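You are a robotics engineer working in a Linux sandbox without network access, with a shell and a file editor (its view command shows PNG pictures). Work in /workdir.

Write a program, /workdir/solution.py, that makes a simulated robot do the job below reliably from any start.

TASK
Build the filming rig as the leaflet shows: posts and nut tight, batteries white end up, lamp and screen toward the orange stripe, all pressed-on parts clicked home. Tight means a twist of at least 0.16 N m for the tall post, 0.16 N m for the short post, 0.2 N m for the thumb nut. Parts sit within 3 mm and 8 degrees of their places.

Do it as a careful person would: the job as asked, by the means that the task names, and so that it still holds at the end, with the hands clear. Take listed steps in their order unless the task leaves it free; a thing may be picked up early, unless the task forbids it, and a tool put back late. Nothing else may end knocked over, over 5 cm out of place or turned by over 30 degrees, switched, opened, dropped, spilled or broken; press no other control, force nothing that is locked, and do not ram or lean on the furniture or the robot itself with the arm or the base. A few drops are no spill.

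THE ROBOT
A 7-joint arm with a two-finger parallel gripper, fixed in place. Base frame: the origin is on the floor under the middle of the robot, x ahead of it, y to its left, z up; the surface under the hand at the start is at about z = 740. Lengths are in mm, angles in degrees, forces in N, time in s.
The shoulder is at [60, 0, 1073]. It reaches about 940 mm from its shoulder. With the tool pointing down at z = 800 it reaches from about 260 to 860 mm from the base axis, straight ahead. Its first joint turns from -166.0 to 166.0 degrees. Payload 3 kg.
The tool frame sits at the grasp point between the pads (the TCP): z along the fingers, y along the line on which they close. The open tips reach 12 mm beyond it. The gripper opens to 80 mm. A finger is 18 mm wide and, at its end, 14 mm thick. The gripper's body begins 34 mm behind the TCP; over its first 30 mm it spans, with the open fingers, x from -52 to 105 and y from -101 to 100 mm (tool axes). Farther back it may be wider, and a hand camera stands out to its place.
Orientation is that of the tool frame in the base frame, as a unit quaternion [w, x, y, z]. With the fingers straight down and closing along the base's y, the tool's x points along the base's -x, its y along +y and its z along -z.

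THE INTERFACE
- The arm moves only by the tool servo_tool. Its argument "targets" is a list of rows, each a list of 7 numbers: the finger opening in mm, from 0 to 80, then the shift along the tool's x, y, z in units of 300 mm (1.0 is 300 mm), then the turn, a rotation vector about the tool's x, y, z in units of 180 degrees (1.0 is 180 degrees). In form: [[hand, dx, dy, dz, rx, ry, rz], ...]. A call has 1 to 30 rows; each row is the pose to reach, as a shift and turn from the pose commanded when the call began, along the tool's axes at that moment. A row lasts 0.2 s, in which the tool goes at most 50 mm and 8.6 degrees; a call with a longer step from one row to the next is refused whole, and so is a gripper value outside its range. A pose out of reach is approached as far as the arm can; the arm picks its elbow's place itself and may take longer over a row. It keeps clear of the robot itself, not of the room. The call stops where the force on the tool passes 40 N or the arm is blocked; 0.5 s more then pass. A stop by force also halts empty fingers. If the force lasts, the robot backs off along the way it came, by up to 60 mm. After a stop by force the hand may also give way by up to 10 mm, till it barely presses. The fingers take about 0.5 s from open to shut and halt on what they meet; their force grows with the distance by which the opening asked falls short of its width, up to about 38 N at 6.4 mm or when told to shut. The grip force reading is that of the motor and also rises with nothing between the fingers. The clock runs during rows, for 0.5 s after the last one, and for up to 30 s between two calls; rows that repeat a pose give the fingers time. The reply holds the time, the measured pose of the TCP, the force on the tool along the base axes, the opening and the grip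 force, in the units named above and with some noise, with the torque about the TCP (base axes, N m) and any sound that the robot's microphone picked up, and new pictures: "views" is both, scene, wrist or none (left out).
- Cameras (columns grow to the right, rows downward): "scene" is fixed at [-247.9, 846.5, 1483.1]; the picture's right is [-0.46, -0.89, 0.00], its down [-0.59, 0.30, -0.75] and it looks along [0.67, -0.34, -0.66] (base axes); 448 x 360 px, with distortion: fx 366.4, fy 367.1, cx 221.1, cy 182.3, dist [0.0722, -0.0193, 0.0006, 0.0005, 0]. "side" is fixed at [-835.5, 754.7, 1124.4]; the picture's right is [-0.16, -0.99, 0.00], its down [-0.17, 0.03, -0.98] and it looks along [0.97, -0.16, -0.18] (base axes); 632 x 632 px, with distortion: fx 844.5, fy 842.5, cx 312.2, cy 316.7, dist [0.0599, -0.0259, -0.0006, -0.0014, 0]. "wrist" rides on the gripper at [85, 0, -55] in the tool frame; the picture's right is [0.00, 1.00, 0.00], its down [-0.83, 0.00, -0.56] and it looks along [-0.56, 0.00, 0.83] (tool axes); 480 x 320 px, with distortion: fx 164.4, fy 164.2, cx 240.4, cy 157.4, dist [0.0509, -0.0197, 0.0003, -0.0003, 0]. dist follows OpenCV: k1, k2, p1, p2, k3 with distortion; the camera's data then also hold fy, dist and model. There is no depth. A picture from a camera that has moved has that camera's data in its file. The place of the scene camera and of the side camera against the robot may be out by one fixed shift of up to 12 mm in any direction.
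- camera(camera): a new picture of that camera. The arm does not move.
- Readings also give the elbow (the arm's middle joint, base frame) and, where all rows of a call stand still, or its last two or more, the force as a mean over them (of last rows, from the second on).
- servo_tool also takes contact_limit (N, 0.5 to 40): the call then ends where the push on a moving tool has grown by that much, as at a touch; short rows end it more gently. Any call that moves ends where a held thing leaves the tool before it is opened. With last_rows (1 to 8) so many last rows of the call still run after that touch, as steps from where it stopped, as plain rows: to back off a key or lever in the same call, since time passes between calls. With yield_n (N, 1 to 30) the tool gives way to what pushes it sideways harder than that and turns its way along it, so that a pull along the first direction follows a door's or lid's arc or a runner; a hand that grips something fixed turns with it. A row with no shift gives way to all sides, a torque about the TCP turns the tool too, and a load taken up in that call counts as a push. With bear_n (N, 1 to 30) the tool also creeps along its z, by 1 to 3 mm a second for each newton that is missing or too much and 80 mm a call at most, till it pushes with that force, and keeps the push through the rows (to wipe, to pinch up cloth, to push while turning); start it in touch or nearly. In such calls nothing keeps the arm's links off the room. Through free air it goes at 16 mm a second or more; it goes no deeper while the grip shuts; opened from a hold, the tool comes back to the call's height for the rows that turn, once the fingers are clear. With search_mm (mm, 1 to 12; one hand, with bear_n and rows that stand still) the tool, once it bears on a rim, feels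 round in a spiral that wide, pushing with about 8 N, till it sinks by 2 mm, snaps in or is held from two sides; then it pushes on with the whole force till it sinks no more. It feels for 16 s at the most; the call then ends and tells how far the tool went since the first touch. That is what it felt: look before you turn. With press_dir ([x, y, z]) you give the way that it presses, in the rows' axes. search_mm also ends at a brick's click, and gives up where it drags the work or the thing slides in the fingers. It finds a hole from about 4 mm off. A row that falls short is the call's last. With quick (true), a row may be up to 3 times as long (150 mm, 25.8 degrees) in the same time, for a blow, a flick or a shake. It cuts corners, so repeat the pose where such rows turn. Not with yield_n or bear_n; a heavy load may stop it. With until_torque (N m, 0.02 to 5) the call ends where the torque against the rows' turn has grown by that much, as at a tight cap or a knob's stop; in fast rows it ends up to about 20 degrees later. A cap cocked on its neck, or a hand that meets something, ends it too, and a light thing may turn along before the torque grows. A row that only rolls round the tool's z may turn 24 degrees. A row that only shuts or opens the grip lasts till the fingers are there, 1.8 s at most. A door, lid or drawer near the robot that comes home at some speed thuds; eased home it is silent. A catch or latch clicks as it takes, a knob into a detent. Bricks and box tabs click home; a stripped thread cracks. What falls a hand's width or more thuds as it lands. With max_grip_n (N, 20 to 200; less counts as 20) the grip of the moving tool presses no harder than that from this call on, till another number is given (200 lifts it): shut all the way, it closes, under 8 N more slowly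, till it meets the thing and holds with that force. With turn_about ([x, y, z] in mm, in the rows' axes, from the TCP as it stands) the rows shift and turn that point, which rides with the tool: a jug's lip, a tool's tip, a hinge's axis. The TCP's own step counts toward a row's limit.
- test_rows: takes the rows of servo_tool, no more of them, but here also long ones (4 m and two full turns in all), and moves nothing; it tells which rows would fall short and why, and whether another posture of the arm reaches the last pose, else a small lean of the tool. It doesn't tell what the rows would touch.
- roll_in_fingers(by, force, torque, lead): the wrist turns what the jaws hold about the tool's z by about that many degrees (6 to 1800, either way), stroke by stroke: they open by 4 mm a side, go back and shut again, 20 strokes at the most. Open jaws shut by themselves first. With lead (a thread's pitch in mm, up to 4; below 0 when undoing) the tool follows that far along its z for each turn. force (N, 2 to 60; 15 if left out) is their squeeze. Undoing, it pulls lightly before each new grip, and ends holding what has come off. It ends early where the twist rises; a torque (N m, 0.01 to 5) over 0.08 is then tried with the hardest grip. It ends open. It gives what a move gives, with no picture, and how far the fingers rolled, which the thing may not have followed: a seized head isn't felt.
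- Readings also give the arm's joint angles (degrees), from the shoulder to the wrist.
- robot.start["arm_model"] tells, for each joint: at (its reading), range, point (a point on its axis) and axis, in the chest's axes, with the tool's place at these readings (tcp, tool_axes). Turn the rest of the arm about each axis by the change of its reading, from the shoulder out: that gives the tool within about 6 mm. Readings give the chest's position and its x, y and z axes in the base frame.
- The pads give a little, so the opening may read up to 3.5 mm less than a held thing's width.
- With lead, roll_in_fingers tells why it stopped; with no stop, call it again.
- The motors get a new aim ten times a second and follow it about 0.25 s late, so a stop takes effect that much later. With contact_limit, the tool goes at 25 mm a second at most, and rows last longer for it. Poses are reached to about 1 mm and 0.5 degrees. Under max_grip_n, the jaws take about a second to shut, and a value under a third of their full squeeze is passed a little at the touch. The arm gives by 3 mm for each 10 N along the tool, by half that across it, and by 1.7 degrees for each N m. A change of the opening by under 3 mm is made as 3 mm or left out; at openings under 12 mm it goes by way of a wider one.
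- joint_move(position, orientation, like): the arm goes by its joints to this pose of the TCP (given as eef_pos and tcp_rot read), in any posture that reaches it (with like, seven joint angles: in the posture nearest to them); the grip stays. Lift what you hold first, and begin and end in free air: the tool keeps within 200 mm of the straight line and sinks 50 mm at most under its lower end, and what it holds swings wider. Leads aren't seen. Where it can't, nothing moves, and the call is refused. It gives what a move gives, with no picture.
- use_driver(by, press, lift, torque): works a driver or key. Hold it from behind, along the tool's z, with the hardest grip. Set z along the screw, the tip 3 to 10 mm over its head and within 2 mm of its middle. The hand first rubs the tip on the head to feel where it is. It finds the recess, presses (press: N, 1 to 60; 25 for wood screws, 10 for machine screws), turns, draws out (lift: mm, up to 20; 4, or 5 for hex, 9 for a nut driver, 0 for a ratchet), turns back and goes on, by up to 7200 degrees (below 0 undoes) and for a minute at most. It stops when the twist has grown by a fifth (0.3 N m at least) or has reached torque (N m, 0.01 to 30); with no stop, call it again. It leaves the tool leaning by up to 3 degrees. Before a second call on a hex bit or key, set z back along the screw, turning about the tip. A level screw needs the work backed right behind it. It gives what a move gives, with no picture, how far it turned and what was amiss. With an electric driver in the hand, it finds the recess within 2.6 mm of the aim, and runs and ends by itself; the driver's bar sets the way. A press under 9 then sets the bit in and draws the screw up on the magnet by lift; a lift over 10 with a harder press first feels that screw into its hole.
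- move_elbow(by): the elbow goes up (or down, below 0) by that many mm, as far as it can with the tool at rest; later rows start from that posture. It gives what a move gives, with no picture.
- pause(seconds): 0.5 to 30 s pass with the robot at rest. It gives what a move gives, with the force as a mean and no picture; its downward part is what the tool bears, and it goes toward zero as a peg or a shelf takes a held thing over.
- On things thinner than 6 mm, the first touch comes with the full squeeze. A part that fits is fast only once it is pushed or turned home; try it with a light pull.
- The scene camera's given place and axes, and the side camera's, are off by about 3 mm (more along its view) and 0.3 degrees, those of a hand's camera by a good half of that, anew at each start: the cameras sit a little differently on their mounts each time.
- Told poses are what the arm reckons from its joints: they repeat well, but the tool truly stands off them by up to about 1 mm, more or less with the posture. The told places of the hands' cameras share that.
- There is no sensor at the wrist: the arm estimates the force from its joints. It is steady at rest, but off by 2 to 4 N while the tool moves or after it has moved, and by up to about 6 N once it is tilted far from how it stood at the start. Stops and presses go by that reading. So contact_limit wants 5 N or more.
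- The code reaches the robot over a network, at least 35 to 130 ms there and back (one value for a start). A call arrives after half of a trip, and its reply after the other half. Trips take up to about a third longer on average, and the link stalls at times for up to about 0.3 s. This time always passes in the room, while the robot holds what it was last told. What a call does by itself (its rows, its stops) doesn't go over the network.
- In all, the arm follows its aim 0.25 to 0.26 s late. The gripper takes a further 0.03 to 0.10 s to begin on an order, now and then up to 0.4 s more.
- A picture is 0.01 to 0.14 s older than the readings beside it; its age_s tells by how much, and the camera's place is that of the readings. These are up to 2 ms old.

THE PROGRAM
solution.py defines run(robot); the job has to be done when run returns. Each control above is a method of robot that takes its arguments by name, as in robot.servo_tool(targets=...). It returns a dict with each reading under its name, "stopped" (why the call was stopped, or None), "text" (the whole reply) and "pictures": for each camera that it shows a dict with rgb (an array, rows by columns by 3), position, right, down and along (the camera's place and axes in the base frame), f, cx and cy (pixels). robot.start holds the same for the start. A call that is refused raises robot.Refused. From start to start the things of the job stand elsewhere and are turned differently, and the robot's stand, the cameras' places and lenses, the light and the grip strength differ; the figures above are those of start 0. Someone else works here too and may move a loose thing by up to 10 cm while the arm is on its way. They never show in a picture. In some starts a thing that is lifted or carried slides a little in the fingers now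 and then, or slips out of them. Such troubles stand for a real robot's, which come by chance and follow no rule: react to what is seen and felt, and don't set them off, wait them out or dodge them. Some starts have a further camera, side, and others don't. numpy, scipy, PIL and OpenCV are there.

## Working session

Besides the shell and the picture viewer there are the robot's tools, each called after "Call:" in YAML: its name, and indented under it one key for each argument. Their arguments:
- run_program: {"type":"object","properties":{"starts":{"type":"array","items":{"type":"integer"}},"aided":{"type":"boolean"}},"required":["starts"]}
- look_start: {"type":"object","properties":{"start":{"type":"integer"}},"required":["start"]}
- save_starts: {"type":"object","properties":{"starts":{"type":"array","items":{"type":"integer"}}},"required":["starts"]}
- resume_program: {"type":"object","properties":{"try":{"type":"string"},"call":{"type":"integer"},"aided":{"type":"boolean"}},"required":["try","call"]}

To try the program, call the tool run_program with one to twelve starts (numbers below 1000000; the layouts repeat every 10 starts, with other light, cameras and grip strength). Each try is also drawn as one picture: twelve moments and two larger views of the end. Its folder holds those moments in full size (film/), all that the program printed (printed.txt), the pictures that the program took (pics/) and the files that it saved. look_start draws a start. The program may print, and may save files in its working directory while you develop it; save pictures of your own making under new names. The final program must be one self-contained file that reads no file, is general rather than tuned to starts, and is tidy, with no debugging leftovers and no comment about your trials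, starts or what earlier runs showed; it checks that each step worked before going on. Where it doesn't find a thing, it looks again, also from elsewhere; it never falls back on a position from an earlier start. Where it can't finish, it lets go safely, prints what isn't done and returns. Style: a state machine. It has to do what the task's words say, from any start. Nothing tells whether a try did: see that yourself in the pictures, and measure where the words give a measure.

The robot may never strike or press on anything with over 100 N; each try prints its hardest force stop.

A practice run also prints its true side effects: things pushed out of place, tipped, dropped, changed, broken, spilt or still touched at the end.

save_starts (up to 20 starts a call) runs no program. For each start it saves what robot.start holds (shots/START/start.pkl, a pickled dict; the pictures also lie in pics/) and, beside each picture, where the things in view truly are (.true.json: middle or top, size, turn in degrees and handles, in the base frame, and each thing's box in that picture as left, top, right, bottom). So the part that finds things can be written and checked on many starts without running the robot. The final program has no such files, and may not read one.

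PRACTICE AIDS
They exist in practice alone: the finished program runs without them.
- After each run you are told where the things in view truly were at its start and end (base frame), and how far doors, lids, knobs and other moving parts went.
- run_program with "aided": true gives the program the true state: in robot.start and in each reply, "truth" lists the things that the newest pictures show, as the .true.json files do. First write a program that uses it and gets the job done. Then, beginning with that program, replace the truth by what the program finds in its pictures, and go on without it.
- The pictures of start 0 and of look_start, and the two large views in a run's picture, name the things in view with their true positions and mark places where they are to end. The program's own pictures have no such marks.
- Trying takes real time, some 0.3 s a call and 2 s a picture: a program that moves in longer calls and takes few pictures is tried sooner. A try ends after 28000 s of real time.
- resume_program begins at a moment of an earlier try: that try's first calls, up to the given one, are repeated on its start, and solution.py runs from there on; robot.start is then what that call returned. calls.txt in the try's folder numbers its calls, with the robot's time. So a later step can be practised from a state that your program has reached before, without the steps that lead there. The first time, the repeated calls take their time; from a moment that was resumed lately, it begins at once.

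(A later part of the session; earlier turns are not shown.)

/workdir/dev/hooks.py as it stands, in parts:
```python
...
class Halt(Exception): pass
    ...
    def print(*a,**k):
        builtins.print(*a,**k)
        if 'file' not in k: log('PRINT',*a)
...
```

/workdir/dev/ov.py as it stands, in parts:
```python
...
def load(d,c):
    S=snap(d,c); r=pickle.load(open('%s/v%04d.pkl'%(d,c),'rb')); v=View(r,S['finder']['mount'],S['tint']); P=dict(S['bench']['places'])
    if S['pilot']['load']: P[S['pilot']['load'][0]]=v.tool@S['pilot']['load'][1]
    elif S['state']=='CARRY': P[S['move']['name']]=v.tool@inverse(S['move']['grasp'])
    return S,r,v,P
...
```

```bash
cd /workdir; cat src/i_builder.py; cat dev/hooks.py dev/mk.py
```

```text
# ---------------------------------------------------------------- the job

MOST_MOVES = 12  # toward any one part
MOST_TROUBLES = 5  # with any one part
SEATING, TIGHTENING, TIGHT = 0.22, 0.36, 0.25  # the twists that find a thread's seat, tighten it and prove it (N m)


class State(Enum):
    SURVEY = auto()
    PLAN = auto()
    APPROACH = auto()
    GRIP = auto()
    SLIDE = auto()
    CARRY = auto()
    SET_DOWN = auto()
    ALIGN = auto()
    INSERT = auto()
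    PRESS = auto()
    RELEASE = auto()
    SCREW = auto()
    CHECK = auto()
    RECOVER = auto()
    PUT_BACK = auto()
    GIVE_UP_HOLD = auto()
    FINISH = auto()
    DONE = auto()


class Builder:
    """The state machine. Each state is the method of its name, which gives the next state or raises Trouble."""

    def __init__(self, robot):
        self.arm = Arm(robot)
        self.bench = Bench(self.arm.shoulder)
        self.pilot = Pilot(self.arm, self.bench)
        self.finder = Finder(self.arm, self.bench, self.pilot)
        self.planner = Planner(self.arm, self.bench)
        self.done = []
        self.given_up = set()  # missing things that are looked for again only when they are needed
        self.moves, self.troubles = Counter(), Counter()
        self.move = None
        self.origin = None  # where the held part came from, and what carried it there

    @property
    def part(self):
        """The part whose turn it is."""
        return next((name for name in STEPS if name not in self.done), "block")

    def run(self, state=State.SURVEY):
        while state is not State.DONE:
            try:
                entering(self, state)  #dev
                state = getattr(self, state.name.lower())()
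            except (Trouble, self.arm.robot.Refused) as trouble:
                print(f"{self.part}, {state.name.lower()}: {trouble}")
                self.troubles[self.part] += 1
                self.planner.failed += [self.move] if self.move else []
                state = State.DONE if state is State.FINISH else State.RECOVER

    def survey(self):
        self.finder.survey()
        return State.PLAN

    def plan(self):
        bench, planner = self.bench, self.planner
        self.move = None
        needed = {"plate", "leaflet", self.part}
        if set(bench.missing) - self.given_up or needed - set(bench.places):
            self.finder.hunt()
            self.given_up = set(bench.missing)
        if needed - set(bench.places):
            raise Trouble("not found: " + ", ".join(bench.missing))
        if self.part in STEPS:
            self.move = planner.toward_mounting(self.part)
        elif distance(bench.places["block"], planner.home("block")) > 25:
            self.move = planner.best(planner.pushes())
        else:
            return State.FINISH
        self.moves[self.part] += 1
        if not self.move or self.moves[self.part] > MOST_MOVES:
            raise Trouble("no way to go on was found")
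        log("MOVE", self.move.kind.name, self.move.name, self.move.grip.point, "lean %.0f" % np.linalg.norm(attitude(self.move.grasp)[1]), {k: round(float(v)) for k, v in self.move.costs.items() if v > 2})  #dev
        return State.APPROACH

    def approach(self):
        """Comes to the thing and makes sure that it, and all else in sight, still stands where it did."""
        move, bench, finder = self.move, self.bench, self.finder
        before, root = bench.places[move.name], bench.root(move.name)
        self.pilot.travel(backed(before @ move.grasp, HOVER), move.grip.opening)
        view = finder.look()
        astray = set(finder.vanished(view))
        if not finder.refit(root, [view]) or distance(before, bench.places[move.name]) > 8:
            astray.add(root)
        elif move.name in IN_SLOTS:
            finder.refit(move.name, [view], 3)
        for name in astray:
            finder.locate(name)
        return State.PLAN if astray else State.GRIP

    def grip(self):
        arm, move = self.arm, self.move
        tool = self.bench.places[move.name] @ move.grasp
        arm.settle(backed(tool, HOVER - 6))
        if arm.creep(tool, 4) > 3:
            raise Trouble(f"the fingers met something on their way to the {move.name}")
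        if move.kind is not Kind.PUSH:
            arm.shut(move.grip.force)
            log("gripped", arm.width, (inverse(tool) @ arm.tool)[:3, 3].round(1), arm.force.round())  #dev
            if not move.grip.fits(arm.width):
                raise Trouble(f"the fingers did not get the {move.name}")
        return State.SLIDE if move.kind in (Kind.DRAG, Kind.PUSH) else State.CARRY

    def slide(self):
        """Draws or pushes a thing over the table, and looks where it came to stand."""
        arm, bench, move = self.arm, self.bench, self.move
        place, start = bench.places[move.name], arm.tool
        lift = 2.0 if move.name in STEPS else 0.0
        stopped = arm.follow([raised(arm.aim, lift), *line(raised(arm.aim, lift), raised(move.goal @ move.grasp, lift), 6, 2)])
        log("slid", stopped, arm.force.round(), arm.width)  #dev
        shift = (arm.tool[:3, 3] - start[:3, 3]) * (1, 1, 0)
        arm.follow([raised(arm.aim if move.kind is Kind.PUSH else arm.tool, -lift)])
        if move.kind is Kind.DRAG:
            reached = dragged(place, move.grasp[:3, 3], shift, self.planner.handles(move.name)[1])[-1]
        else:
            reached = shifted(move.goal, place[:3, 3] + shift - move.goal[:3, 3])
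        bench.move(move.name, reached @ inverse(place))
        self.let_go()
        self.finder.locate(move.name)
        self.planner.drawn[move.name] = self.planner.drawn[move.name] @ inverse(place) @ bench.places.get(move.name, reached)
        return State.PLAN

    def carry(self):
        arm, bench, move = self.arm, self.bench, self.move
        place = bench.places[move.name]
        slip = (inverse(place @ move.grasp) @ arm.tool)[:3, 3] * (1, 0, 1)
        self.origin = place, bench.bases.get(move.name)
        self.pilot.load = move.name, shifted(inverse(move.grasp), -slip)
        bench.forget(move.name)
        self.rise(30)
        self.check_hold()
        self.pilot.travel(self.tool_for(self.hover if move.kind is Kind.MOUNT else raised(move.goal, 14)))
        self.check_hold()
        return State.ALIGN if move.kind is Kind.MOUNT else State.SET_DOWN

    @property
    def hover(self):
        """The place over its seat at which a part is looked at."""
        step = STEPS[self.move.name]
        return self.move.goal @ pose((0, -step.shy, step.entry + 14))

    def tool_for(self, place):
        return place @ inverse(self.pilot.load[1])

    def check_hold(self):
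        if not self.move.grip.fits(self.arm.width):
            log("LOST", self.move.name, self.arm.width, self.arm.tool[:3, 3].round(), self.arm.reading.get("heard"))  #dev
            raise Trouble(f"the {self.move.name} left the fingers")

    def rise(self, height):
        self.arm.fly([self.arm.within_reach(tool) for tool in line(self.arm.aim, raised(self.arm.aim, height), 5)])

    def let_go(self):
        self.arm.hold(1, self.move.grip.opening)
        self.pilot.load = None
        self.arm.fly([self.arm.within_reach(tool) for tool in line(self.arm.aim, backed(self.arm.aim, HOVER), 10)])

    def lower(self, place, pecks=()):
        """Lowers the held part to a place, feeling for the way in if need be; tells whether it got there."""
        arm, goal = self.arm, self.tool_for(place)

        def sinks():
            arm.creep(raised(arm.aim, min(goal[2, 3] - arm.aim[2, 3], 0)), 2.5)
            log("lowered", (inverse(place) @ arm.tool @ self.pilot.load[1])[:3, 3].round(1), arm.force.round())  #dev
            self.check_hold()
            return arm.tool[2, 3] - goal[2, 3] < 5.5

        if sinks():
            return True
        for peck in pecks:
            arm.follow([raised(arm.tool, 2.5)])
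            arm.follow([self.tool_for(place @ pose((*peck, arm.aim[2, 3] - goal[2, 3])))] * 2)
            if sinks():
                return True
        for width in () if pecks else (3, 5):
            arm.search(width)
            if sinks():
                return True
        return False

    def set_down(self):
        name, goal = self.move.name, self.move.goal
        self.finder.follow_slide(self.finder.look())
        self.arm.settle(self.tool_for(raised(goal, 7)))
        self.arm.creep(self.tool_for(raised(goal, -0.5 if self.move.kind is Kind.PARK else -3)), 1.5)
        self.check_hold()
        self.arm.follow([raised(self.arm.tool, 0.5)])
        self.bench.put(name, goal)
        self.let_go()
        if self.move.kind is Kind.TURN:
            self.finder.examine(name, goal)
        return State.PLAN

    def align(self):
        """Over its seat, finds how the part lies in the fingers and where its base stands."""
        bench, move = self.bench, self.move
        base, view = STEPS[move.name].base, self.finder.look()
        self.finder.follow_slide(view)
        before = bench.places[base]
        if not self.finder.refit("plate", [view], 2):
            raise Trouble("the rig is not where it was")
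        if base not in ROUND and base != "plate":
            self.finder.refit(base, [view], 0.7)
        move.goal = bench.places[base] @ inverse(before) @ move.goal
        return State.INSERT

    def insert(self):
        arm, move, step = self.arm, self.move, STEPS[self.move.name]
        for shy in sorted({step.shy, 0}, reverse=True):
            arm.settle(self.tool_for(move.goal @ pose((0, -shy, step.entry + 3))))
        if not self.lower(raised(move.goal, step.rest - 1), step.pecks):
            raise Trouble(f"the {move.name} did not go in")
        if move.name == "phone":
            error = (inverse(move.goal) @ arm.tool @ self.pilot.load[1])[0, 3]
            arm.follow([shifted(arm.aim, -error * move.goal[:3, 0])] * 2)
        return State.PRESS if step.joint == "snap" else State.RELEASE

    def press(self):
        """Presses the part home; where it does not click, presses again a little to each side."""
        arm, snaps, seated = self.arm, self.arm.snaps, self.tool_for(self.move.goal)
        sunk = raised(arm.aim, seated[2, 3] - arm.aim[2, 3])
        for spot in (sunk, seated, *(shifted(seated, 1.6 * direction(side)) for side in range(0, 360, 60))):
            arm.follow(line(arm.aim, raised(spot, arm.aim[2, 3] - spot[2, 3]), 1))
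            for depth in np.arange(3, 18, 2.0):
                arm.follow(line(arm.aim, raised(spot, -depth), 2))
                if arm.snaps > snaps or arm.force[2] > 26:
                    break
            log("pressed", depth, (inverse(self.move.goal) @ arm.tool @ self.pilot.load[1])[:3, 3].round(1), arm.force.round(), arm.reading.get("heard"))  #dev
            arm.follow([raised(arm.aim, arm.tool[2, 3] - arm.aim[2, 3])])
            if arm.snaps > snaps:
                return State.RELEASE
            arm.follow([raised(arm.aim, 1.5)])
        raise Trouble(f"the {self.move.name} did not click")

    def release(self):
        name, step = self.move.name, STEPS[self.move.name]
        self.bench.put(name, self.bench.seat(name), step.base)
        if step.joint == "screw":
            self.arm.hold(1, self.move.grip.opening)
            self.pilot.load = None
            return State.SCREW
        self.let_go()
        return State.CHECK

    def screw(self):
        """Winds the part down stroke by stroke, until it stands up to a firm twist."""
        arm, name, step = self.arm, self.move.name, STEPS[self.move.name]
        grip, (heading, arc) = step.grips[0], self.planner.screwing_arc(name)
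        point, turned, tight = apply(self.bench.seat(name), grip.point), 0, False
        if arm.tool[2, 2] > -0.998 or not 0 <= (heading - attitude(arm.tool)[0]) % 360 <= arc:
            self.let_go()
            self.pilot.travel(tool_at(point + HOVER * Z, heading), grip.opening)
            arm.settle(tool_at(point + HOVER * Z, heading))
            if arm.creep(tool_at(point + step.rest * Z, heading)) > 3:
                raise Trouble(f"the fingers met something on their way to the {name}")

        def stroke(degrees, force, torque):
            height = max(step.rest - turned * LEAD / 360, 0.5)
            arm.fly(arm.sweep(arm.aim, tool_at(point + height * Z, heading)), grip.opening)
            rose = arm.wind(min(degrees, arc), force, torque)
            log("wound", round(turned), torque, arm.reading["fingers rolled"], rose) if rose or force > 30 else 0  #dev
            return rose

        while not tight:
            if turned > 360 * (step.rest + 4) / LEAD:
                raise Trouble(f"the {name} does not get tight")
            seated = stroke(arc, 30, SEATING)
            turned += arm.reading["fingers rolled"] + 20 * seated
            if seated or turned > 360 * (step.rest + 1) / LEAD:
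                stroke(50, 60, TIGHTENING)
                stroke(50, 60, TIGHTENING)
                tight = stroke(30, 60, TIGHT)
        self.let_go()
        return State.CHECK

    def check(self):
        """Looks whether the part sits in its seat."""
        bench, name = self.bench, self.move.name
        views = self.finder.views_of(name)
        self.finder.refit("plate", views, 2)
        seat = bench.seat(name)
        fit = fit_things([(SHAPES[name], seat)], views, seat, (1.5, 1.5, 3, 0, 0, 0 if name in ROUND else 4), bench.others([name]))
        log("CHECK", name, told(fit, seat, seat), off(name, fit.motion @ seat))  #dev
        error = inverse(seat) @ fit.motion @ seat
        if fit.evidence < FAINT:
            bench.mislay(name, seat[:3, 3])
            raise Trouble(f"the {name} is not in its seat")
        if STEPS[name].joint == "slot" and (error[2, 3] > 4 or name == "phone" and abs(error[0, 3]) > 2):
            bench.put(name, fit.motion @ seat, STEPS[name].base)
            raise Trouble(f"the {name} sits off its place")
        if name not in ROUND:
            bench.put(name, seat @ upright(*error[:2, 3], 0, yaw_of(error)), STEPS[name].base)
        self.done.append(name)
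        return State.PLAN

    def recover(self):
        """After a trouble: tries a held part again or puts it back; else frees the hand and looks anew."""
        arm, bench, move, troubles = self.arm, self.bench, self.move, self.troubles[self.part]
        arm.aim = arm.tool
        if self.pilot.load and move.grip.fits(arm.width):
            if troubles > MOST_TROUBLES + 1:
                return State.FINISH
            if troubles % 2 == 0 or move.kind is not Kind.MOUNT:
                return State.PUT_BACK
            self.rise(20)
            self.pilot.travel(self.tool_for(self.hover))
            return State.ALIGN
        if self.pilot.load:
            return State.GIVE_UP_HOLD
        if troubles > MOST_TROUBLES:
            return State.FINISH
        if "plate" not in bench.places and not self.done:
            return State.SURVEY
        if move:
            self.let_go()
            for name in {"plate", bench.root(move.name)} & set(bench.places):
                self.finder.examine(name, bench.places[name]) if name in STEPS else self.finder.locate(name)
        return State.PLAN

    def put_back(self):
        """Returns the held part to where it came from, so that it can be taken anew."""
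        name, (place, base) = self.move.name, self.origin
        entry = 18 if base == "block" else STEPS[name].entry if base else 0
        self.rise(20)
        self.pilot.travel(self.tool_for(raised(place, entry + 14)))
        self.finder.follow_slide(self.finder.look())
        self.arm.settle(self.tool_for(raised(place, entry + 5)))
        if not self.lower(raised(place, -0.5)):
            raise Trouble(f"the {name} did not go back")
        self.bench.put(name, place, base)
        self.let_go()
        return State.FINISH if self.troubles[self.part] > MOST_TROUBLES else State.PLAN

    def give_up_hold(self):
        """Frees the hand of a part that has slipped; one that is still caught somehow is first set down."""
        arm, name = self.arm, self.move.name
        if arm.width > 2:
            tool = self.tool_for(self.origin[0])
            if np.hypot(*(arm.tool - tool)[:2, 3]) > 5:
                self.pilot.travel(raised(tool, 70))
            arm.creep(tool)
        self.bench.mislay(name, (arm.tool @ self.pilot.load[1] @ pose(SHAPES[name].middle))[:3, 3])
        self.let_go()
        self.rise(max(self.bench.table + 140 - arm.aim[2, 3], 1))
        return State.FINISH if self.troubles[self.part] > MOST_TROUBLES else State.PLAN

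    def finish(self):
        self.pilot.travel(self.finder.stations(520, 340, (0, 10, -10))[0], 80)
        left = [name for name in STEPS if name not in self.done]
        print("Not done: " + ", ".join(left) if left else "The rig is built.")
        return State.DONE


def run(robot):
    Builder(robot).run()
# development hooks: logging, truth comparison, state snapshots
import pickle,os,sys,time,glob
NAMES={'rig plate':'plate','phone cradle':'cradle','smartphone':'phone','lamp filter':'filter','thumb nut':'nut','video lamp':'lamp','battery cover':'cover','top clamp':'clamp','microphone holder':'holder','parts block':'block'}
DEV=dict(truth=[],robot=None,t0=time.time(),last=None)
def ncall(): return DEV['robot']._n-1+DEV.get('offset',0)
def log(*a,quiet=False):
    with open('log.txt','a') as f: print('#%d'%ncall(),*a,file=f)
def saw(reading,view):
    DEV['truth']=reading.get('truth') or []
    pickle.dump(reading,open('v%04d.pkl'%ncall(),'wb'))
def show(P): return '%s yaw %.1f tilt %.1f'%(P[:3,3].round(1),yaw_of(P),tilt_of(P))
def off(name,P):
    key='battery' if 'battery' in name and name!='cover' else name
    c=[t for t in DEV['truth'] if NAMES.get(t['name'],t['name'])==key]
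    if not c: return ''
    m=apply(P,SHAPES[name].middle); t=min(c,key=lambda t:np.linalg.norm(m-t['centre']))
    return 'ERR(%.1f %.1f %.1f%s%s)'%(*(m-t['centre']),'' if name in ROUND else ' y%.1f'%wrap(yaw_of(P)-t['yaw'],180),' t%d/%.0f'%(t['tilt'],tilt_of(P)) if t['tilt'] or tilt_of(P)>1 else '')
def told(fit,place,frame=None):
    F=pose(place[:3,3]) if frame is None else frame; D=inverse(F)@fit.motion@F
    return 's%.2f n%d c%.2f d(%.1f %.1f %.1f|%.1f %.1f %.1f)'%(fit.support,fit.seen,fit.colour,*D[:3,3],*Rotation.from_matrix(D[:3,:3]).as_rotvec(degrees=True))
class Halt(Exception): pass
def halt(): raise Halt()
def snapshot(b,state):
    d=dict(state=state.name,call=ncall())
    for k in ('arm','bench','pilot','finder','planner',''):
        o=getattr(b,k) if k else b
        d[k]={a:v for a,v in vars(o).items() if a not in('arm','bench','pilot','finder','planner','robot','cells','move','reading')}
    d['move']=b.move and {**vars(b.move),'kind':b.move.kind.name,'grip':vars(b.move.grip)}
    d['tint']=b.finder.tint; d['planner']['failed']=[]; d['time']=b.arm.reading['time']; d['pos']=b.arm.reading['eef_pos']
    pickle.dump(d,open('s%04d_%s.pkl'%(ncall(),state.name),'wb'))
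def restore(b,f):
    d=pickle.load(open(f,'rb'))
    for k in ('arm','bench','pilot','finder','planner',''): vars(getattr(b,k) if k else b).update(d[k])
    if b.bench.rim is None: b.bench.rim=b.bench.walls
    m=d['move']; b.move=m and Move(**{**m,'kind':Kind[m['kind']],'grip':Grip(**m['grip'])})
    return State[d['state']]
def entering(b,state):
    snapshot(b,state)
    if state.name in('PLAN','RECOVER','FINISH'): log('==',state.name,b.part,'real %.0fs'%(time.time()-DEV['t0']),'sim %.0f'%b.arm.reading['time'])
    if state.name=='PLAN' and b.part==DEV.get('until'): halt()
def gym(spec):
    rng=np.random.default_rng(int.from_bytes(os.urandom(4),'little')); names=[n for n in STEPS if (n in spec.split(',') if spec[0]>'9' else rng.random()<float(spec))]
    names=[n for n in names if n!='phone' or 'phone' in spec]; log('GYM',names); travel=Pilot.travel
    def dropping(self,goal,opening=None):
        if not self.load or self.load[0] not in names: return travel(self,goal,opening)
        n=self.load[0]; names.remove(n); arm=self.arm; way=self.route(goal,arm.width); way=[p for a,b in zip([arm.aim,*way],way) for p in line(a,b,45,8.3) if distance(a,b)>.5 or not np.allclose(a,b,atol=.01)]
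        k=int(rng.integers(0,max(1,min(len(way)-2,10)))); way=(way+way[-1:]*3)[:k+3]; rel=[inverse(arm.aim)@p for p in way]; w=min(arm.width+14,80)
        rows=[[0 if i<k else w,*(r[:3,3]/300).tolist(),*(Rotation.from_matrix(r[:3,:3]).as_rotvec()/np.pi).tolist()] for i,r in enumerate(rel)]
        arm.call('servo_tool',targets=rows); arm.aim=arm.tool; arm.hold(2,w); arm.hold(1,0); log('DROP',n,'row',k,'foot %.0f'%((arm.tool@self.load[1])[2,3]-self.bench.table),'w',arm.width)
        raise Trouble('dropped on purpose')
    Pilot.travel=dropping
def dev_run(robot,resume=None,until=None,drops=None):
    DEV.update(robot=robot,until=until)
    if drops: gym(drops)
    global print
    import builtins
    def print(*a,**k):
        builtins.print(*a,**k)
        if 'file' not in k: log('PRINT',*a)
    try:
        if resume:
            Finder.__init__=lambda s,a,b,p:vars(s).update(arm=a,bench=b,pilot=p)
            b=Builder(robot); st=restore(b,resume); DEV['offset']=pickle.load(open(resume,'rb'))['call']+1; b.run(st)
        else: Builder(robot).run()
    except Halt: print('halted')
def lie_off(name,e,P,base): return '=> %.2f up(%.2f %.2f %.2f) at(%.0f %.0f %.0f) %s %s'%(e,*P[2,:3],*apply(P,SHAPES[name].middle),base or '',off(name,P))
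# python3 dev/mk.py dev [resume.pkl|-] [until]   |   python3 dev/mk.py final
import sys,glob,os
src=''.join(open(f).read() for f in sorted(glob.glob('/workdir/src/[a-z]_*.py')))
if sys.argv[1]=='final':
    out='\n'.join(l for l in src.split('\n') if not l.rstrip().endswith('#dev'))
else:
    resume=sys.argv[2] if len(sys.argv)>2 and sys.argv[2]!='-' else None
    out=src+'\n\n'+open('/workdir/dev/hooks.py').read()+'\ndef run(robot): dev_run(robot,%r,%r,%r)\n'%(resume and os.path.abspath(resume),sys.argv[3] if len(sys.argv)>3 else None,sys.argv[4] if len(sys.argv)>4 else None)
open('/workdir/solution.py','w').write(out); compile(out,'solution.py','exec')
```

```bash
cd /workdir; ls runs/038_start51 runs/038_start51/* | head -80; cat runs/038_start51/printed.txt; tail -20 runs/038_start51/log.txt; tail -5 runs/038_start51/calls.txt; cat dev/det.py dev/lib2.py dev/gym.py dev/seek.py
```

```text
runs/038_start51/calls.txt
runs/038_start51/film.png
runs/038_start51/log.txt
runs/038_start51/printed.txt
runs/038_start51/s0000_SURVEY.pkl
runs/038_start51/solution.py
runs/038_start51/v0003.pkl
runs/038_start51/v0005.pkl
runs/038_start51/v0007.pkl
runs/038_start51/v0009.pkl
runs/038_start51/v0011.pkl
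runs/038_start51/v0013.pkl
runs/038_start51/v0015.pkl
runs/038_start51/v0017.pkl
runs/038_start51/v0019.pkl
runs/038_start51/v0021.pkl
runs/038_start51/v0023.pkl
runs/038_start51/v0025.pkl
runs/038_start51/v0027.pkl
runs/038_start51/v0029.pkl
runs/038_start51/v0031.pkl
runs/038_start51/v0033.pkl
runs/038_start51/v0035.pkl
runs/038_start51/v0037.pkl
runs/038_start51/v0039.pkl
runs/038_start51/v0041.pkl
runs/038_start51/v0043.pkl
runs/038_start51/v0045.pkl

runs/038_start51:
calls.txt
film
film.png
log.txt
pics
printed.txt
s0000_SURVEY.pkl
solution.py
v0003.pkl
v0005.pkl
v0007.pkl
v0009.pkl
v0011.pkl
v0013.pkl
v0015.pkl
v0017.pkl
v0019.pkl
v0021.pkl
v0023.pkl
v0025.pkl
v0027.pkl
v0029.pkl
v0031.pkl
v0033.pkl
v0035.pkl
v0037.pkl
v0039.pkl
v0041.pkl
v0043.pkl
v0045.pkl

runs/038_start51/film:
00_0s.png
01_5s.png
02_10s.png
03_17s.png
04_22s.png
05_28s.png
06_48s.png
07_56s.png
08_64s.png
09_71s.png
10_78s.png
11_82s.png

runs/038_start51/pics:
000_scene.json
000_scene.png
000_side.json
000_side.png
#0 GYM ['right battery', 'cover', 'microphone', 'clamp']
#21 search plate 0.55:0.55 0.27 0.13 0.05 0.10 0.21 0.26 0.10 0.08 0.14 0.14 0.09 ERR(0.6 0.3 1.0 y0.4)
#21 search leaflet 0.82:0.82 0.11 0.12 0.33 0.12 0.43 0.14 0.14 0.44 0.03 0.10 0.22 
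#45 mount [-0.53 -1.95 -2.09] table 740.35
#45 search block 0.47:0.13 0.47 0.03 0.04 0.03 0.03 0.02 0.02 0.03 0.03 0.01 0.02 
41 74.8 s camera
42 78.3 s servo_tool
43 78.3 s camera
44 82.2 s servo_tool
45 82.2 s camera
# offline survey on recorded runs: python3 dev/det.py 034_start45 ...
exec(open('/workdir/dev/data.py').read())
class R: pass
def survey(d):
    rs=readings('runs/'+d)[:20]; S=pickle.load(open(sorted(glob.glob('runs/%s/s*PLAN.pkl'%d))[0],'rb')); S0=pickle.load(open('runs/%s/s0000_SURVEY.pkl'%d,'rb'))
    rs=[pickle.load(open(f,'rb')) for f in sorted(glob.glob('runs/%s/v*.pkl'%d)) if int(f[-8:-4])<=S['call']]
    T={NAMES.get(t['name'],t['name']):t for r in rs for t in r['truth']}
    b=Bench(S['bench']['shoulder']); vars(b).update(S0['bench']); arm=Arm.__new__(Arm); arm.shoulder=b.shoulder
    F=Finder.__new__(Finder); vars(F).update(S0['finder'],arm=arm,bench=b,pilot=None)
    global log,off
    def off(n,P):
        if n not in T or n=='leaflet': return ''
        return '' if np.linalg.norm(apply(P,SHAPES[n].middle)[:2]-T[n]['centre'][:2])<7 else 'WRONG'
    def log(*a):
        if a[0]=='search':
            e,rest=a[2].split(':'); rest=list(map(float,rest.split())); print('%s %s#%d%s'%(a[1][:5],e[1:],np.argmax(rest) if rest else -1,a[3]),end=' | ')
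    vs=[View(q,np.eye(4),F.tint) for q in rs]; t=time.time(); print(d[-2:],end=' ')
    for v in vs[:10]: b.note(v)
    F.search(('plate','leaflet'),vs[:10]); F.bearing=arm.bearing(b.places['plate'][:3,3])
    for v in vs[10:]: b.note(v)
    F.calibrate(['plate'],vs[16:],vs); F.search(LOOSE,vs); print('%.0fs'%(time.time()-t),flush=True)
for d in sys.argv[1:]: survey(d)
import sys,pickle
for _f in ('a_geometry','b_parts','c_vision','e_arm'): exec(open('/workdir/src/%s.py'%_f).read())
MOUNT=twist(np.array([1.23,1.23,-3.04,-.08,.02,-.07]))
SKIP=('time','eef_pos','tcp_rot','contact_force','moment','width','gripper_force','joint angles','elbow','chest position','chest axes',"joints allow a turn about the tool's z of",'mean force','stops so far')
def show(P): return '%s yaw %.1f tilt %.1f'%(P[:3,3].round(1),yaw_of(P),tilt_of(P))
class D(Arm):
    def __init__(s,robot): super().__init__(robot); s.mount=MOUNT
    def st(s,tag=''):
        r=s.reading; ex=[l[:75] for l in r['text'].split('\n') if l.split(':')[0] not in SKIP]
        print('#%d'%(s.robot._n-1),tag,r['eef_pos'],'F',s.force.round(0),'w',r['width'],ex or '')
    def look(s):
        r={**s.reading,**s.robot.camera(camera='wrist')}; pickle.dump(r,open('v%03d.pkl'%(s.robot._n-1),'wb')); return View(r,s.mount)
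    def truth(s,*names):
        r=s.robot.camera(camera='scene'); r2=s.robot.camera(camera='wrist')
        print('  truth',sorted({str((t['name'],t['centre'],t['yaw'],t['tilt'],t['foot_top_z'])) for t in r['truth']+r2['truth'] if t['name'] in names}))
    def over(s,T,z,w=None,above=10):
        up=lambda t:shifted(t,Z*max(0,z-t[2,3]))
        g=shifted(T,Z*above); s.fly([up(s.aim)]); s.fly(s.sweep(s.aim,up(g))+[g],w)
    def locate(s,name,P,head,z,freedom=ON_TABLE,spread=(0,50),at=None):
        vs=[]; sh=SHAPES[name]; c=apply(P,[0,0,sh.high[2]] if at is None else at)
        for h in spread:
            s.over(tool_at(np.r_[(c+20*direction(head+h))[:2],z],head+h),z,None,0); vs.append(s.look())
        f=fit_shape(sh,P,vs,freedom); print('  fit',name,show(f.place),'sup %.2f n %d'%(f.support,f.seen)); return f.place
    def inhand(s,name,G):
        v=s.look(); f=fit_shape(SHAPES[name],v.tool@G,[v],(3,.5,3,.5,6,.5),frame=v.tool); N=inverse(v.tool)@f.place
        D=N@inverse(G); print('  held',name,D[:3,3].round(1),Rotation.from_matrix(D[:3,:3]).as_rotvec(degrees=True).round(1),'sup %.2f n %d'%(f.support,f.seen)); return N
    def grab(s,name,P,at,head,w,z,lean=0,up=30,force=200):
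        T=tool_at(apply(P,at),head,lean); s.over(T,z,w,25)
        if s.touch(T): s.st('HIT')
        s.shut(force); s.st('grip'); G=inverse(s.tool)@P; s.fly(line(s.aim,shifted(s.aim,Z*up),8)); s.inhand(name,G); return G
    def put(s,G,P,above,z,by=0):
        T=P@inverse(G); s.over(T,z,None,above+8); s.fly([shifted(T,Z*above)]); s.touch(shifted(T,-Z*by)); s.st('touch, goal %s'%T[:3,3].round(1)); return T
    def push(s,n,**kw): s.bear(n,**kw); s.st('bear %s %s'%(n,kw))
    def release(s,w,up=40): s.hold(1,w); s.aim=s.tool; s.fly([shifted(s.aim,Z*up)])
    def mz(s,n=6):
        m=[]
        for k in range(n): s.call('pause',seconds=.5); m.append(s.reading['moment'][2])
        return np.mean(m),np.std(m)
# the recoveries of a batch: python3 dev/gym.py 038 [start...]
import sys,glob,re
for d in sorted(glob.glob('/workdir/runs/%s_start*'%sys.argv[1])):
    if sys.argv[2:] and d.split('start')[1] not in sys.argv[2:]: continue
    L=open(d+'/log.txt').read().split('\n'); print('---',d.split('/')[-1],[l for l in L if '==' in l][-1:]); on=False; prev=None
    for l in L:
        w=l.split(' ')
        if len(w)<2: continue
        k=w[1]
        if k=='PRINT' and 'purpose' not in l or k=='DROP':
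            on=True
            if w[1:]!=prev: print(l[:120])
            prev=w[1:]
        elif k=='CHECK': on=False
        elif k=='lie':
            e=sorted(map(float,re.findall(r' (\d\.\d\d)',l.split('=>')[0])))[::-1]; print('  ',w[0],'lie',w[2],'2nd %.2f'%(e+[0,0])[1],l.split('=>')[1].replace('0.00','0').replace('1.00','1').replace('  ',' '))
        elif on and k=='MOVE': print('  ',l.split('{')[0][:70])
        elif k=='SLID' and on: print('  ',l[:80])
# offline smoke test of best_lie on a saved view list: python3 dev/seek.py run name x y radius call...
__name__='x'; exec(open('/workdir/dev/ov.py').read()); exec(open('/workdir/dev/hooks.py').read())
def log(*a): print(*a)
def finder(d,c):
    S=snap(d,c); b=Bench(S['bench']['shoulder']); vars(b).update(S['bench']); b.rim=b.walls if b.rim is None else b.rim
    arm=Arm.__new__(Arm); arm.shoulder=b.shoulder; F=Finder.__new__(Finder); vars(F).update(S['finder'],arm=arm,bench=b,pilot=None); return F
if len(sys.argv)>5:
    d='runs/'+sys.argv[1]; n=sys.argv[2]; cs=list(map(int,sys.argv[6:])); F=finder(d,max(cs[0],47)); L=[load(d,c) for c in cs]; [setattr(l[2],"mount",F.mount) for l in L]; DEV['truth']=[t for l in L for t in l[1]['truth']]
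    mid=np.array([float(sys.argv[3]),float(sys.argv[4]),750]); F.bench.mislay(n,mid); t=time.time(); e,P,base=F.best_lie(n,[l[2] for l in L],mid,float(sys.argv[5])); print('%.1fs'%(time.time()-t))
```

```bash
cd /workdir; python3 dev/gym.py 038 52 | cut -c1-220
```

```text
--- 038_start52 ['#1130 == FINISH clamp real 1327s sim 2487']
#111 DROP short post row 1 foot 46 w 0.0
   #123 lie short 2nd 0.42  0.55 up(-0 1 -0) at(547 296 753) ERR(0.8 0.1 -0.3 t90/90)
   #131 lie short 2nd 0.18  0.42 up(0 1 -0) at(547 296 753) ERR(0.8 0.1 -0.3 t90/90)
   #131 MOVE TURN short post (0, 0, 24) lean 60 
   #158 lie short 2nd 0.40  0.45 up(-0.04 0.01 -1) at(512 163 748) ERR(0.8 -0.5 -16.3 t0/178)
   #158 MOVE TURN short post (0, 0, 16) lean 150 
   #185 lie short 2nd 0.31  0.51 up(0 1 -0) at(486 239 753) ERR(0.1 -0.7 -0.3 t90/90)
   #185 MOVE TURN short post (0, 0, 24) lean 60 
   #212 lie short 2nd 0.14  0.42 up(0 0 1) at(479 235 764) ERR(0.3 -0.4 -0.4)
   #212 MOVE MOUNT short post (0, 0, 23) lean 0 
#393 DROP cover row 0 foot 43 w 0.0
   #404 lie cover 2nd 0.76  0.76 up(0.01 -0.17 0.98) at(279 792 750) ERR(0.8 -0.4 1.2 y-0.7 t0/10)
   #410 lie cover 2nd 0.52  0.52 up(-0 -0.17 0.99) at(279 792 750) ERR(1.2 0.1 1.4 y-0.3 t0/10)
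   #410 MOVE TURN cover (0, -6, 13) lean 30 
   #438 lie cover 2nd 0.45  0.45 up(-0 0 1) at(65 581 749) ERR(0.9 0.6 -0.4 y-0.1)
   #438 MOVE DRAG lamp (-38.3, -32.5, 55) lean 46 
   #452 MOVE MOUNT lamp (0, 4.3, 56) lean 0 
#490 PRINT holder, carry: the arm was stopped on its way: stopped in row 7: the held thing left the tool; the commanded 
   #501 lie holder 2nd 0.65  0.75 up(0 -0 1) at(635 336 762) ERR(1.0 -0.0 0.2)
   #509 lie holder 2nd 0.65  0.75 up(0 -0 1) at(635 336 762) ERR(0.8 0.1 0.2)
   #509 MOVE MOUNT holder (0, 0, 32) lean 0 
#561 DROP left battery row 0 foot 117 w 0.0
   #572 lie left 2nd 0.37  0.37 up(0.01 0 1) at(592 414 770) block ERR(0.7 0.1 0.4)
   #580 lie left 2nd 0.40  0.40 up(0.01 0 1) at(592 414 770) block ERR(0.8 0.3 0.4)
   #580 MOVE MOUNT left battery (0, 0, 49) lean 0 
#614 DROP right battery row 8 foot 172 w 0.0
   #625 lie right 2nd 0.17  0.52 up(0 -0 1) at(578 476 775) ERR(1.4 -0.5 0.4)
   #633 lie right 2nd 0.13  0.48 up(0 -0 1) at(578 476 775) ERR(1.1 -0.3 0.4)
#633 PRINT right battery, plan: no way to go on was found
   #633 MOVE TURN right battery (0, 0, 38) lean 23 
   #655 lie right 2nd 0.23  0.68 up(-0 1 0) at(452 275 747) ERR(0.7 -0.1 -0.4 t90/90)
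   #655 MOVE TURN right battery (0, 0, 25) lean 60 
   #667 SLID right battery ERR(-2.0 -1.4 -1.2 t0/4)
   #683 lie right 2nd 0.07  0.46 up(0 0 1) at(456 280 764) ERR(1.0 0.1 0.2)
   #683 MOVE MOUNT right battery (0, 0, 49) lean 0 
#714 DROP filter row 4 foot 186 w 0.0
   #726 lie filter 2nd 0.34  0.40 up(0 0.01 1) at(665 406 789) block ERR(1.7 0.3 -0.9 y0.3 t5/1)
   #734 lie filter 2nd 0.29  0.30 up(-0 -0.02 1) at(665 408 794) block ERR(2.4 1.8 4.5 y0.5 t5/1)
   #734 MOVE MOUNT filter (0, 0, 84) lean 0 
#768 PRINT filter, insert: the filter did not go in
   #771 SLID filter ERR(1.5 0.5 4.9 y0.2 t1/3)
   #778 MOVE MOUNT filter (0, 0, 84) lean 0 
#791 PRINT filter, insert: the arm was stopped on its way: stopped in row 2: the force on the tool passed its limit at 4
#824 PRINT filter, insert: the filter did not go in
   #827 SLID filter ERR(1.1 0.7 4.3 y0.3 t3/1)
   #835 MOVE MOUNT filter (0, 0, 84) lean 22 
   #846 SLID filter ERR(1.5 0.7 0.5 y-0.4 t4/3)
#972 DROP clamp row 6 foot 134 w 0.0
   #983 lie clamp 2nd 0.28  0.28 up(-0 0 1) at(419 582 762) ERR(87.8 107.3 11.0 y57.5)
   #991 lie clamp 2nd 0.17  0.21 up(-0 1 0) at(437 551 765) ERR(105.5 76.0 13.8 y59.1 t0/90)
   #999 lie clamp 2nd 0.29  0.31 up(-0 1 0) at(342 638 765) ERR(10.5 163.4 13.8 y57.2 t0/90)
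   #1005 lie clamp 2nd 0.34  0.37 up(0.08 0.98 0.16) at(354 625 765) ERR(23.4 150.1 13.7 y61.7 t0/81)
   #1005 MOVE TURN clamp (0, 8, 12) lean 105 
   #1011 MOVE TURN clamp (0, 8, 12) lean 105 
#1019 PRINT clamp, grip: the fingers did not get the clamp
   #1034 lie clamp 2nd 0.26  0.29 up(-0.03 0.98 0.18) at(359 620 765) ERR(28.1 145.0 14.3 y54.0 t0/80)
   #1034 MOVE TURN clamp (0, 8, 12) lean 105 
   #1057 lie clamp 2nd 0.24  0.24 up(-0 1 0) at(344 636 765) ERR(13.0 160.6 13.8 y55.1 t0/90)
   #1057 MOVE TURN clamp (0, 8, 12) lean 112 
   #1077 lie clamp 2nd 0.31  0.40 up(-0 0.99 0.14) at(353 626 765) ERR(22.2 151.1 14.0 y55.1 t0/82)
   #1077 MOVE TURN clamp (0, 8, 12) lean 105 
   #1094 lie clamp 2nd 0.28  0.29 up(-0.08 -0.89 0.45) at(337 638 764) ERR(5.9 163.5 12.7 y64.5 t0/63)
   #1094 MOVE TURN clamp (0, -8, 12) lean 82 
   #1100 MOVE TURN clamp (0, -8, 18) lean 90 
   #1106 MOVE TURN clamp (0, -8, 18) lean 90 
   #1112 MOVE TURN clamp (0, -8, 12) lean 82 
   #1118 MOVE TURN clamp (0, -8, 12) lean 82 
   #1124 MOVE TURN clamp (0, -8, 12) lean 82 
#1130 PRINT clamp, plan: no way to go on was found
#1131 PRINT Not done: clamp
```

```bash
cd /workdir; export OMP_NUM_THREADS=1 OPENBLAS_NUM_THREADS=1; cat dev/data.py; cat dev/ov.py; ls -la --time-style=full-iso runs/038_start51 | head -12; ls -la --time-style=full-iso runs/038_start50/log.txt; grep -c . runs/038_start51/calls.txt; python3 - <<'E'
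s=open('/workdir/dev/det.py').read()
s=s.replace("S=pickle.load(open(sorted(glob.glob('runs/%s/s*PLAN.pkl'%d))[0],'rb'));","S=pickle.load(open('runs/%s/s0000_SURVEY.pkl'%d,'rb')); S['call']=45;")
open('/tmp/det51.py','w').write(s)
E
/usr/bin/time -v timeout 300 python3 /tmp/det51.py 038_start51 2>&1 | egrep -v '^\s+(Average|Major|Minor|Vol|Invol|Swaps|File|Socket|Signals|Page)'
```

```text
import sys,glob,pickle,time,os
for _f in sorted(glob.glob('/workdir/src/[a-z]_*.py')): exec(compile(open(_f).read(),_f,'exec'))
def log(*a,**k): pass
NAMES={'rig plate':'plate','phone cradle':'cradle','smartphone':'phone','lamp filter':'filter','thumb nut':'nut','video lamp':'lamp','battery cover':'cover','top clamp':'clamp','microphone holder':'holder','parts block':'block'}
def readings(d): return [pickle.load(open(f,'rb')) for f in sorted(glob.glob(d+'/v*.pkl'))]
def truths(rs):
    T={}
    for r in rs:
        for t in r['truth']: T[NAMES.get(t['name'],t['name'])]=upright(*t['centre'][:2],740.5,t['yaw'])
    T['block']=T['filter']; T.pop('battery',0)
    for n,p in IN_BLOCK.items(): T[n]=T['block']@p
    return T
def show(P): return '%s yaw %.1f tilt %.1f'%(P[:3,3].round(1),yaw_of(P),tilt_of(P))
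def draw(view,things,s=2):
    im=cv2.resize((np.sqrt(view.light)*255).astype(np.uint8)[:,:,::-1],None,fx=s,fy=s,interpolation=cv2.INTER_CUBIC)
    for sh,P in things:
        p,t,c=sh.outline(apply(inverse(P),view.camera[:3,3])); q,v=view.project(apply(P,p[c]))
        for u in q[v]: im[int((u[1]+.5)*s),int((u[0]+.5)*s)]=(0,255,0)
    return im
# overlay of the model (from the snapshot before the picture) on saved views: python3 dev/ov.py run call[:name] ...
exec(open('/workdir/dev/data.py').read())
def snap(d,c):
    fs=[f for f in sorted(glob.glob(d+'/s*.pkl')) if int(os.path.basename(f)[1:5])<c]; return pickle.load(open(fs[-1],'rb'))
def load(d,c):
    S=snap(d,c); r=pickle.load(open('%s/v%04d.pkl'%(d,c),'rb')); v=View(r,S['finder']['mount'],S['tint']); P=dict(S['bench']['places'])
    if S['pilot']['load']: P[S['pilot']['load'][0]]=v.tool@S['pilot']['load'][1]
    elif S['state']=='CARRY': P[S['move']['name']]=v.tool@inverse(S['move']['grasp'])
    return S,r,v,P
if __name__=='__main__':
    ims=[]
    for a in sys.argv[1:]:
        if '_start' in a: d='runs/'+a; continue
        c,n=(a.split(':')+[None])[:2]; S,r,v,P=load(d,int(c)); s=4 if n else 1.5
        raw=draw(v,[],s); im=draw(v,[(SHAPES[k],p) for k,p in P.items()],s) if n else raw
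        if n:
            u=v.project(apply(P[n],SHAPES[n].middle)[None])[0][0]; x,y=int(np.clip(u[0]-55,0,370)*s),int(np.clip(u[1]-55,0,210)*s)
            im=np.vstack([raw[y:y+440,x:x+440],im[y:y+440,x:x+440]])
        ims.append(im)
    if not n:
        while len(ims)%2: ims.append(ims[0]*0)
        cv2.imwrite('pics/a.png',np.vstack([np.hstack(ims[i:i+2]) for i in range(0,len(ims),2)]))
    else: cv2.imwrite('pics/a.png',np.hstack(ims))
total 11656
drwxr-xr-x  4 agent agent    4096 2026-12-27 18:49:36.223670700 +0000 .
drwxr-xr-x 67 agent agent    4096 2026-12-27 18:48:02.671674902 +0000 ..
-rw-r--r--  1 agent agent     843 1970-01-01 00:00:00.000000000 +0000 calls.txt
drwxr-xr-x  2 agent agent    4096 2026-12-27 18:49:35.667670725 +0000 film
-rw-r--r--  1 agent agent 1352478 1970-01-01 00:00:00.000000000 +0000 film.png
-rw-r--r--  1 agent agent     372 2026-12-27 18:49:13.715671711 +0000 log.txt
drwxr-xr-x  2 agent agent    4096 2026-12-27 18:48:42.360095102 +0000 pics
-rw-r--r--  1 agent agent       0 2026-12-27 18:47:52.579413157 +0000 printed.txt
-rw-r--r--  1 agent agent  167049 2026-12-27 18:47:53.457960475 +0000 s0000_SURVEY.pkl
-rw-r--r--  1 agent agent  111924 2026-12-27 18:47:52.184556553 +0000 solution.py
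-rw-r--r--  1 agent agent  464028 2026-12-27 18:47:55.256888292 +0000 v0003.pkl
-rw-r--r-- 1 agent agent 4975 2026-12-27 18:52:31.037038847 +0000 runs/038_start50/log.txt
45
bash: line 163: /usr/bin/time: No such file or directory
```

```bash
cd /workdir; export OMP_NUM_THREADS=1 OPENBLAS_NUM_THREADS=1; cat >> /tmp/det51.py <<'E'
import resource; print('maxrss MB',resource.getrusage(resource.RUSAGE_SELF).ru_maxrss/1024)
E
time timeout 300 python3 /tmp/det51.py 038_start51; ls -la --time-style=full-iso runs/038_start51/v0045.pkl; free -m; nproc; cat /sys/fs/cgroup/memory.max /sys/fs/cgroup/memory.peak /sys/fs/cgroup/memory.events 2>/dev/null
```

```text
51 plate .55#0 | leafl .82#0 | block .47#1 | lamp .65#2 | cradl .57#9 | nut .46#0 | short .42#0 | holde .58#0 | cover .71#0 | winds .41#0 | clamp .63#0 | tall  .65#0 | 32s
maxrss MB 619.70703125
-rw-r--r-- 1 agent agent 464149 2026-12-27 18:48:42.375673119 +0000 runs/038_start51/v0045.pkl
               total        used        free      shared  buff/cache   available
Mem:            3984         353        3553          13         302        3630
Swap:              0           0           0
1
real	0m32.792s
user	0m31.117s
sys	0m1.333s
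```

```bash
cd /workdir; export OMP_NUM_THREADS=1 OPENBLAS_NUM_THREADS=1; dmesg 2>/dev/null | tail -5; cat dev/near.py; python3 dev/gym.py 038 50 54 55 | cut -c1-150 | head -60; python3 - <<'E'
import pickle
r=pickle.load(open('/workdir/runs/038_start50/v0045.pkl','rb')); print(r['truth'][0])
E
```

```text
# crops of the saved views round a base-frame point: python3 dev/near.py run x y z lo hi
__name__='x'; exec(open('/workdir/dev/ov.py').read())
d='runs/'+sys.argv[1]; p=np.array(list(map(float,sys.argv[2:5]))); lo,hi=int(sys.argv[5]),int(sys.argv[6]); ims=[]
for f in sorted(glob.glob(d+'/v*.pkl')):
    c=int(os.path.basename(f)[1:5])
    if not lo<=c<=hi: continue
    r=pickle.load(open(f,'rb')); v=View(r,np.eye(4),(220,.4)); u,ok=v.project(p[None])
    if not ok[0]: continue
    im=cv2.copyMakeBorder(np.array(r['pictures']['wrist']['rgb'])[:,:,::-1],50,50,50,50,0); x,y=u[0].astype(int)
    im=cv2.resize(im[y:y+100,x:x+100],None,fx=3,fy=3,interpolation=cv2.INTER_CUBIC); cv2.putText(im,'%d d%.0f'%(c,np.linalg.norm(p-v.camera[:3,3])),(2,14),0,.5,(0,255,255),1); ims.append(im)
ims=sorted(ims,key=lambda i:0)[-12:]
while len(ims)%4: ims.append(ims[0]*0)
cv2.imwrite('pics/a.png',np.vstack([np.hstack(ims[i:i+4]) for i in range(0,len(ims),4)]))
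--- 038_start50 ['#184 == FINISH tall post real 267s sim 378']
#57 DROP tall post row 1 foot 45 w 0.0
   #69 lie tall 2nd 0.39  0.44 up(0 1 0) at(329 738 755) ERR(-3.3 3.8 1.6 t90/90)
   #77 lie tall 2nd 0.36  0.38 up(0 1 0) at(332 734 755) ERR(0.5 -0.1 1.6 t90/90)
   #77 MOVE TURN tall post (0, 0, 15) lean 90 
   #88 SLID tall post ERR(0.1 2.5 5.0 t89/84)
   #106 lie tall 2nd 0.27  0.31 up(0 1 -0) at(65 577 755) ERR(0.1 19.5 1.6 t90/90)
   #106 MOVE TURN tall post (0, 0, 45) lean 67 
   #130 lie tall 2nd 0.08  0.08 up(0.02 -0.12 -0.99) at(69 524 775) ERR(3.6 24.7 -1.0 t0/173)
   #138 lie tall 2nd 0.15  0.20 up(0 1 0.08) at(-53 504 744) ERR(-117.5 4.8 -31.8 t0/85)
#140 PRINT tall post, plan: no clear way was found
   #148 lie tall 2nd 0.16  0.17 up(0 1 -0) at(-4 454 755) ERR(-68.8 -44.8 -21.4 t0/90)
   #156 lie tall 2nd 0.06  0.12 up(-0 1 -0.05) at(-34 469 757) ERR(-99.2 -30.2 -19.4 t0/93)
   #164 lie tall 2nd 0.16  0.20 up(0.01 1 -0) at(246 564 766) ERR(181.3 64.7 -9.8 t0/90)
   #172 lie tall 2nd 0.06  0.06 up(-0 -0 -1) at(254 541 796) ERR(189.4 41.9 19.7 t0/180)
   #180 lie tall 2nd 0.21  0.22 up(0 1 0.02) at(-126 578 746) ERR(-190.8 78.8 -29.9 t0/89)
   #184 lie tall 2nd 0.28  0.30 up(0 1 0.01) at(-143 602 752) ERR(-207.9 102.7 -23.7 t0/89)
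#184 PRINT tall post, plan: no way to go on was found
#185 PRINT Not done: tall post, short post, cradle, nut, lamp, holder, left battery, right battery, filter, cover, phone
--- 038_start54 ['#262 == FINISH tall post real 359s sim 569']
#75 DROP tall post row 1 foot 45 w 0.0
   #84 lie tall 2nd 0.48  0.51 up(-0 1 -0) at(493 849 754) ERR(66.5 66.3 -22.1 t0/90)
   #84 lie tall 2nd 0.00  0 up(0 0 1) at(0 0 36) ERR(-426.0 -783.0 -739.6)
   #92 lie tall 2nd 0.11  0.11 up(-0 1 0) at(192 760 766) ERR(-234.2 -22.5 -9.9 t0/90)
   #100 lie tall 2nd 0.20  0.21 up(-0 1 -0) at(405 651 765) ERR(-20.9 -131.6 -10.9 t0/90)
   #108 lie tall 2nd 0.16  0.16 up(-0.04 -0.02 -1) at(400 632 791) ERR(-25.8 -151.0 15.3 t0/177)
   #112 lie tall 2nd 0.23  0.26 up(0 1 -0) at(321 823 829) ERR(-104.8 40.3 53.1 t0/90)
   #118 lie tall 2nd 0.17  0.17 up(0 1 0) at(327 831 829) ERR(-99.1 47.8 53.1 t0/90)
   #127 lie tall 2nd 0.22  0.22 up(-0 1 -0) at(483 564 765) ERR(56.6 -219.4 -10.9 t0/90)
   #135 lie tall 2nd 0.11  0.15 up(0 -0 -1) at(506 545 788) ERR(80.0 -237.6 12.4 t0/180)
   #146 lie tall 2nd 0.08  0.11 up(0 0.99 0.12) at(9 447 749) ERR(-417.0 -335.8 -27.5 t0/83)
   #152 lie tall 2nd 0.15  0.15 up(-0.21 0.20 0.96) at(-14 931 783) ERR(-440.2 147.7 7.1 t0/17)
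   #156 lie tall 2nd 0.17  0.17 up(0.02 0.13 0.99) at(-46 921 774) ERR(-472.3 138.5 -1.8 t0/8)
   #162 lie tall 2nd 0.25  0.43 up(0 1 0) at(703 615 754) ERR(277.2 -168.5 -22.1 t0/90)
   #162 lie tall 2nd 0.00  0 up(0 0 1) at(0 0 36) ERR(-426.0 -783.0 -739.6)
   #170 lie tall 2nd 0.10  0.14 up(0.17 0.03 -0.99) at(471 422 824) ERR(44.9 -361.1 48.0 t0/170)
   #178 lie tall 2nd 0.05  0.07 up(0 0 -1) at(479 423 825) ERR(53.4 -360.0 49.0 t0/180)
   #186 lie tall 2nd 0.00  0 up(0 0 1) at(0 0 36) ERR(-426.0 -783.0 -739.6)
   #194 lie tall 2nd 0.14  0.21 up(0 1 0.04) at(73 378 744) ERR(-352.6 -404.9 -31.5 t0/88)
   #202 lie tall 2nd 0.05  0.06 up(-0 1 0) at(31 408 754) ERR(-394.7 -374.9 -22.1 t0/90)
   #210 lie tall 2nd 0.21  0.22 up(-0 0 -1) at(607 465 788) ERR(181.1 -318.1 12.4 t0/180)
   #218 lie tall 2nd 0.15  0.16 up(0 1 -0) at(576 485 761) ERR(149.9 -297.9 -14.6 t0/90)
#218 PRINT tall post, plan: not found: tall post
   #226 lie tall 2nd 0.22  0.22 up(0 0 -1) at(502 545 788) ERR(76.0 -237.6 12.4 t0/180)
   #234 lie tall 2nd 0.17  0.18 up(-0 1 -0) at(486 559 765) ERR(60.3 -224.3 -10.9 t0/90)
   #242 lie tall 2nd 0.19  0.22 up(0 1 0) at(417 601 765) ERR(-8.6 -182.5 -10.9 t0/90)
   #250 lie tall 2nd 0.16  0.18 up(-0 -0 -1) at(393 633 788) ERR(-33.2 -149.6 12.4 t0/180)
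   #256 lie tall 2nd 0.24  0.27 up(-0 -0 -1) at(742 567 777) ERR(315.9 -215.6 1.2 t0/180)
   #262 lie tall 2nd 0.21  0.24 up(0 1 0) at(710 594 754) ERR(284.3 -189.1 -22.1 t0/90)
#262 PRINT tall post, plan: no way to go on was found
#263 PRINT Not done: tall post, short post, cradle, nut, lamp, holder, left battery, right battery, filter, cover, phone
--- 038_start55 ['#88 == FINISH tall post real 179s sim 181']
#71 DROP tall post row 0 foot 45 w 0.0
   #82 lie tall 2nd 0.19  0.30 up(0 1 -0.04) at(359 809 825) ERR(46.2 121.5 49.4 t0/92)
   #88 lie tall 2nd 0.19  0.24 up(-0 1 0) at(352 811 829) ERR(38.7 123.7 52.9 t0/90)
#88 PRINT tall post, plan: no way to go on was found
#89 PRINT Not done: tall post, short post, cradle, nut, lamp, holder, left battery, right battery, filter, cover, phone,
{'name': 'rig plate', 'centre': [494.0, 590.0, 757.0], 'size': [330.0, 120.0, 34.0], 'yaw': -41.0, 'tilt': 0, 'foot_top_z': [740.0, 774.0]}
```

```bash
cd /workdir; export OMP_NUM_THREADS=1 OPENBLAS_NUM_THREADS=1; python3 dev/near.py 038_start54 426 783 776 76 84; cp pics/a.png /tmp/a1.png;  python3 dev/near.py 038_start54 493 849 754 76 84; cp pics/a.png /tmp/a2.png; python3 dev/near.py 038_start50 65 499 776 120 130; cp pics/a.png /tmp/a3.png; python3 dev/near.py 038_start50 65 557 754 98 106; python3 - <<'E'
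import cv2,numpy as np
cv2.imwrite('/workdir/pics/a.png',np.vstack([cv2.imread(f)[:300] for f in ('/tmp/a1.png','/tmp/a2.png','/tmp/a3.png','/workdir/pics/a.png')]))
E
```

```text
(no output)
```

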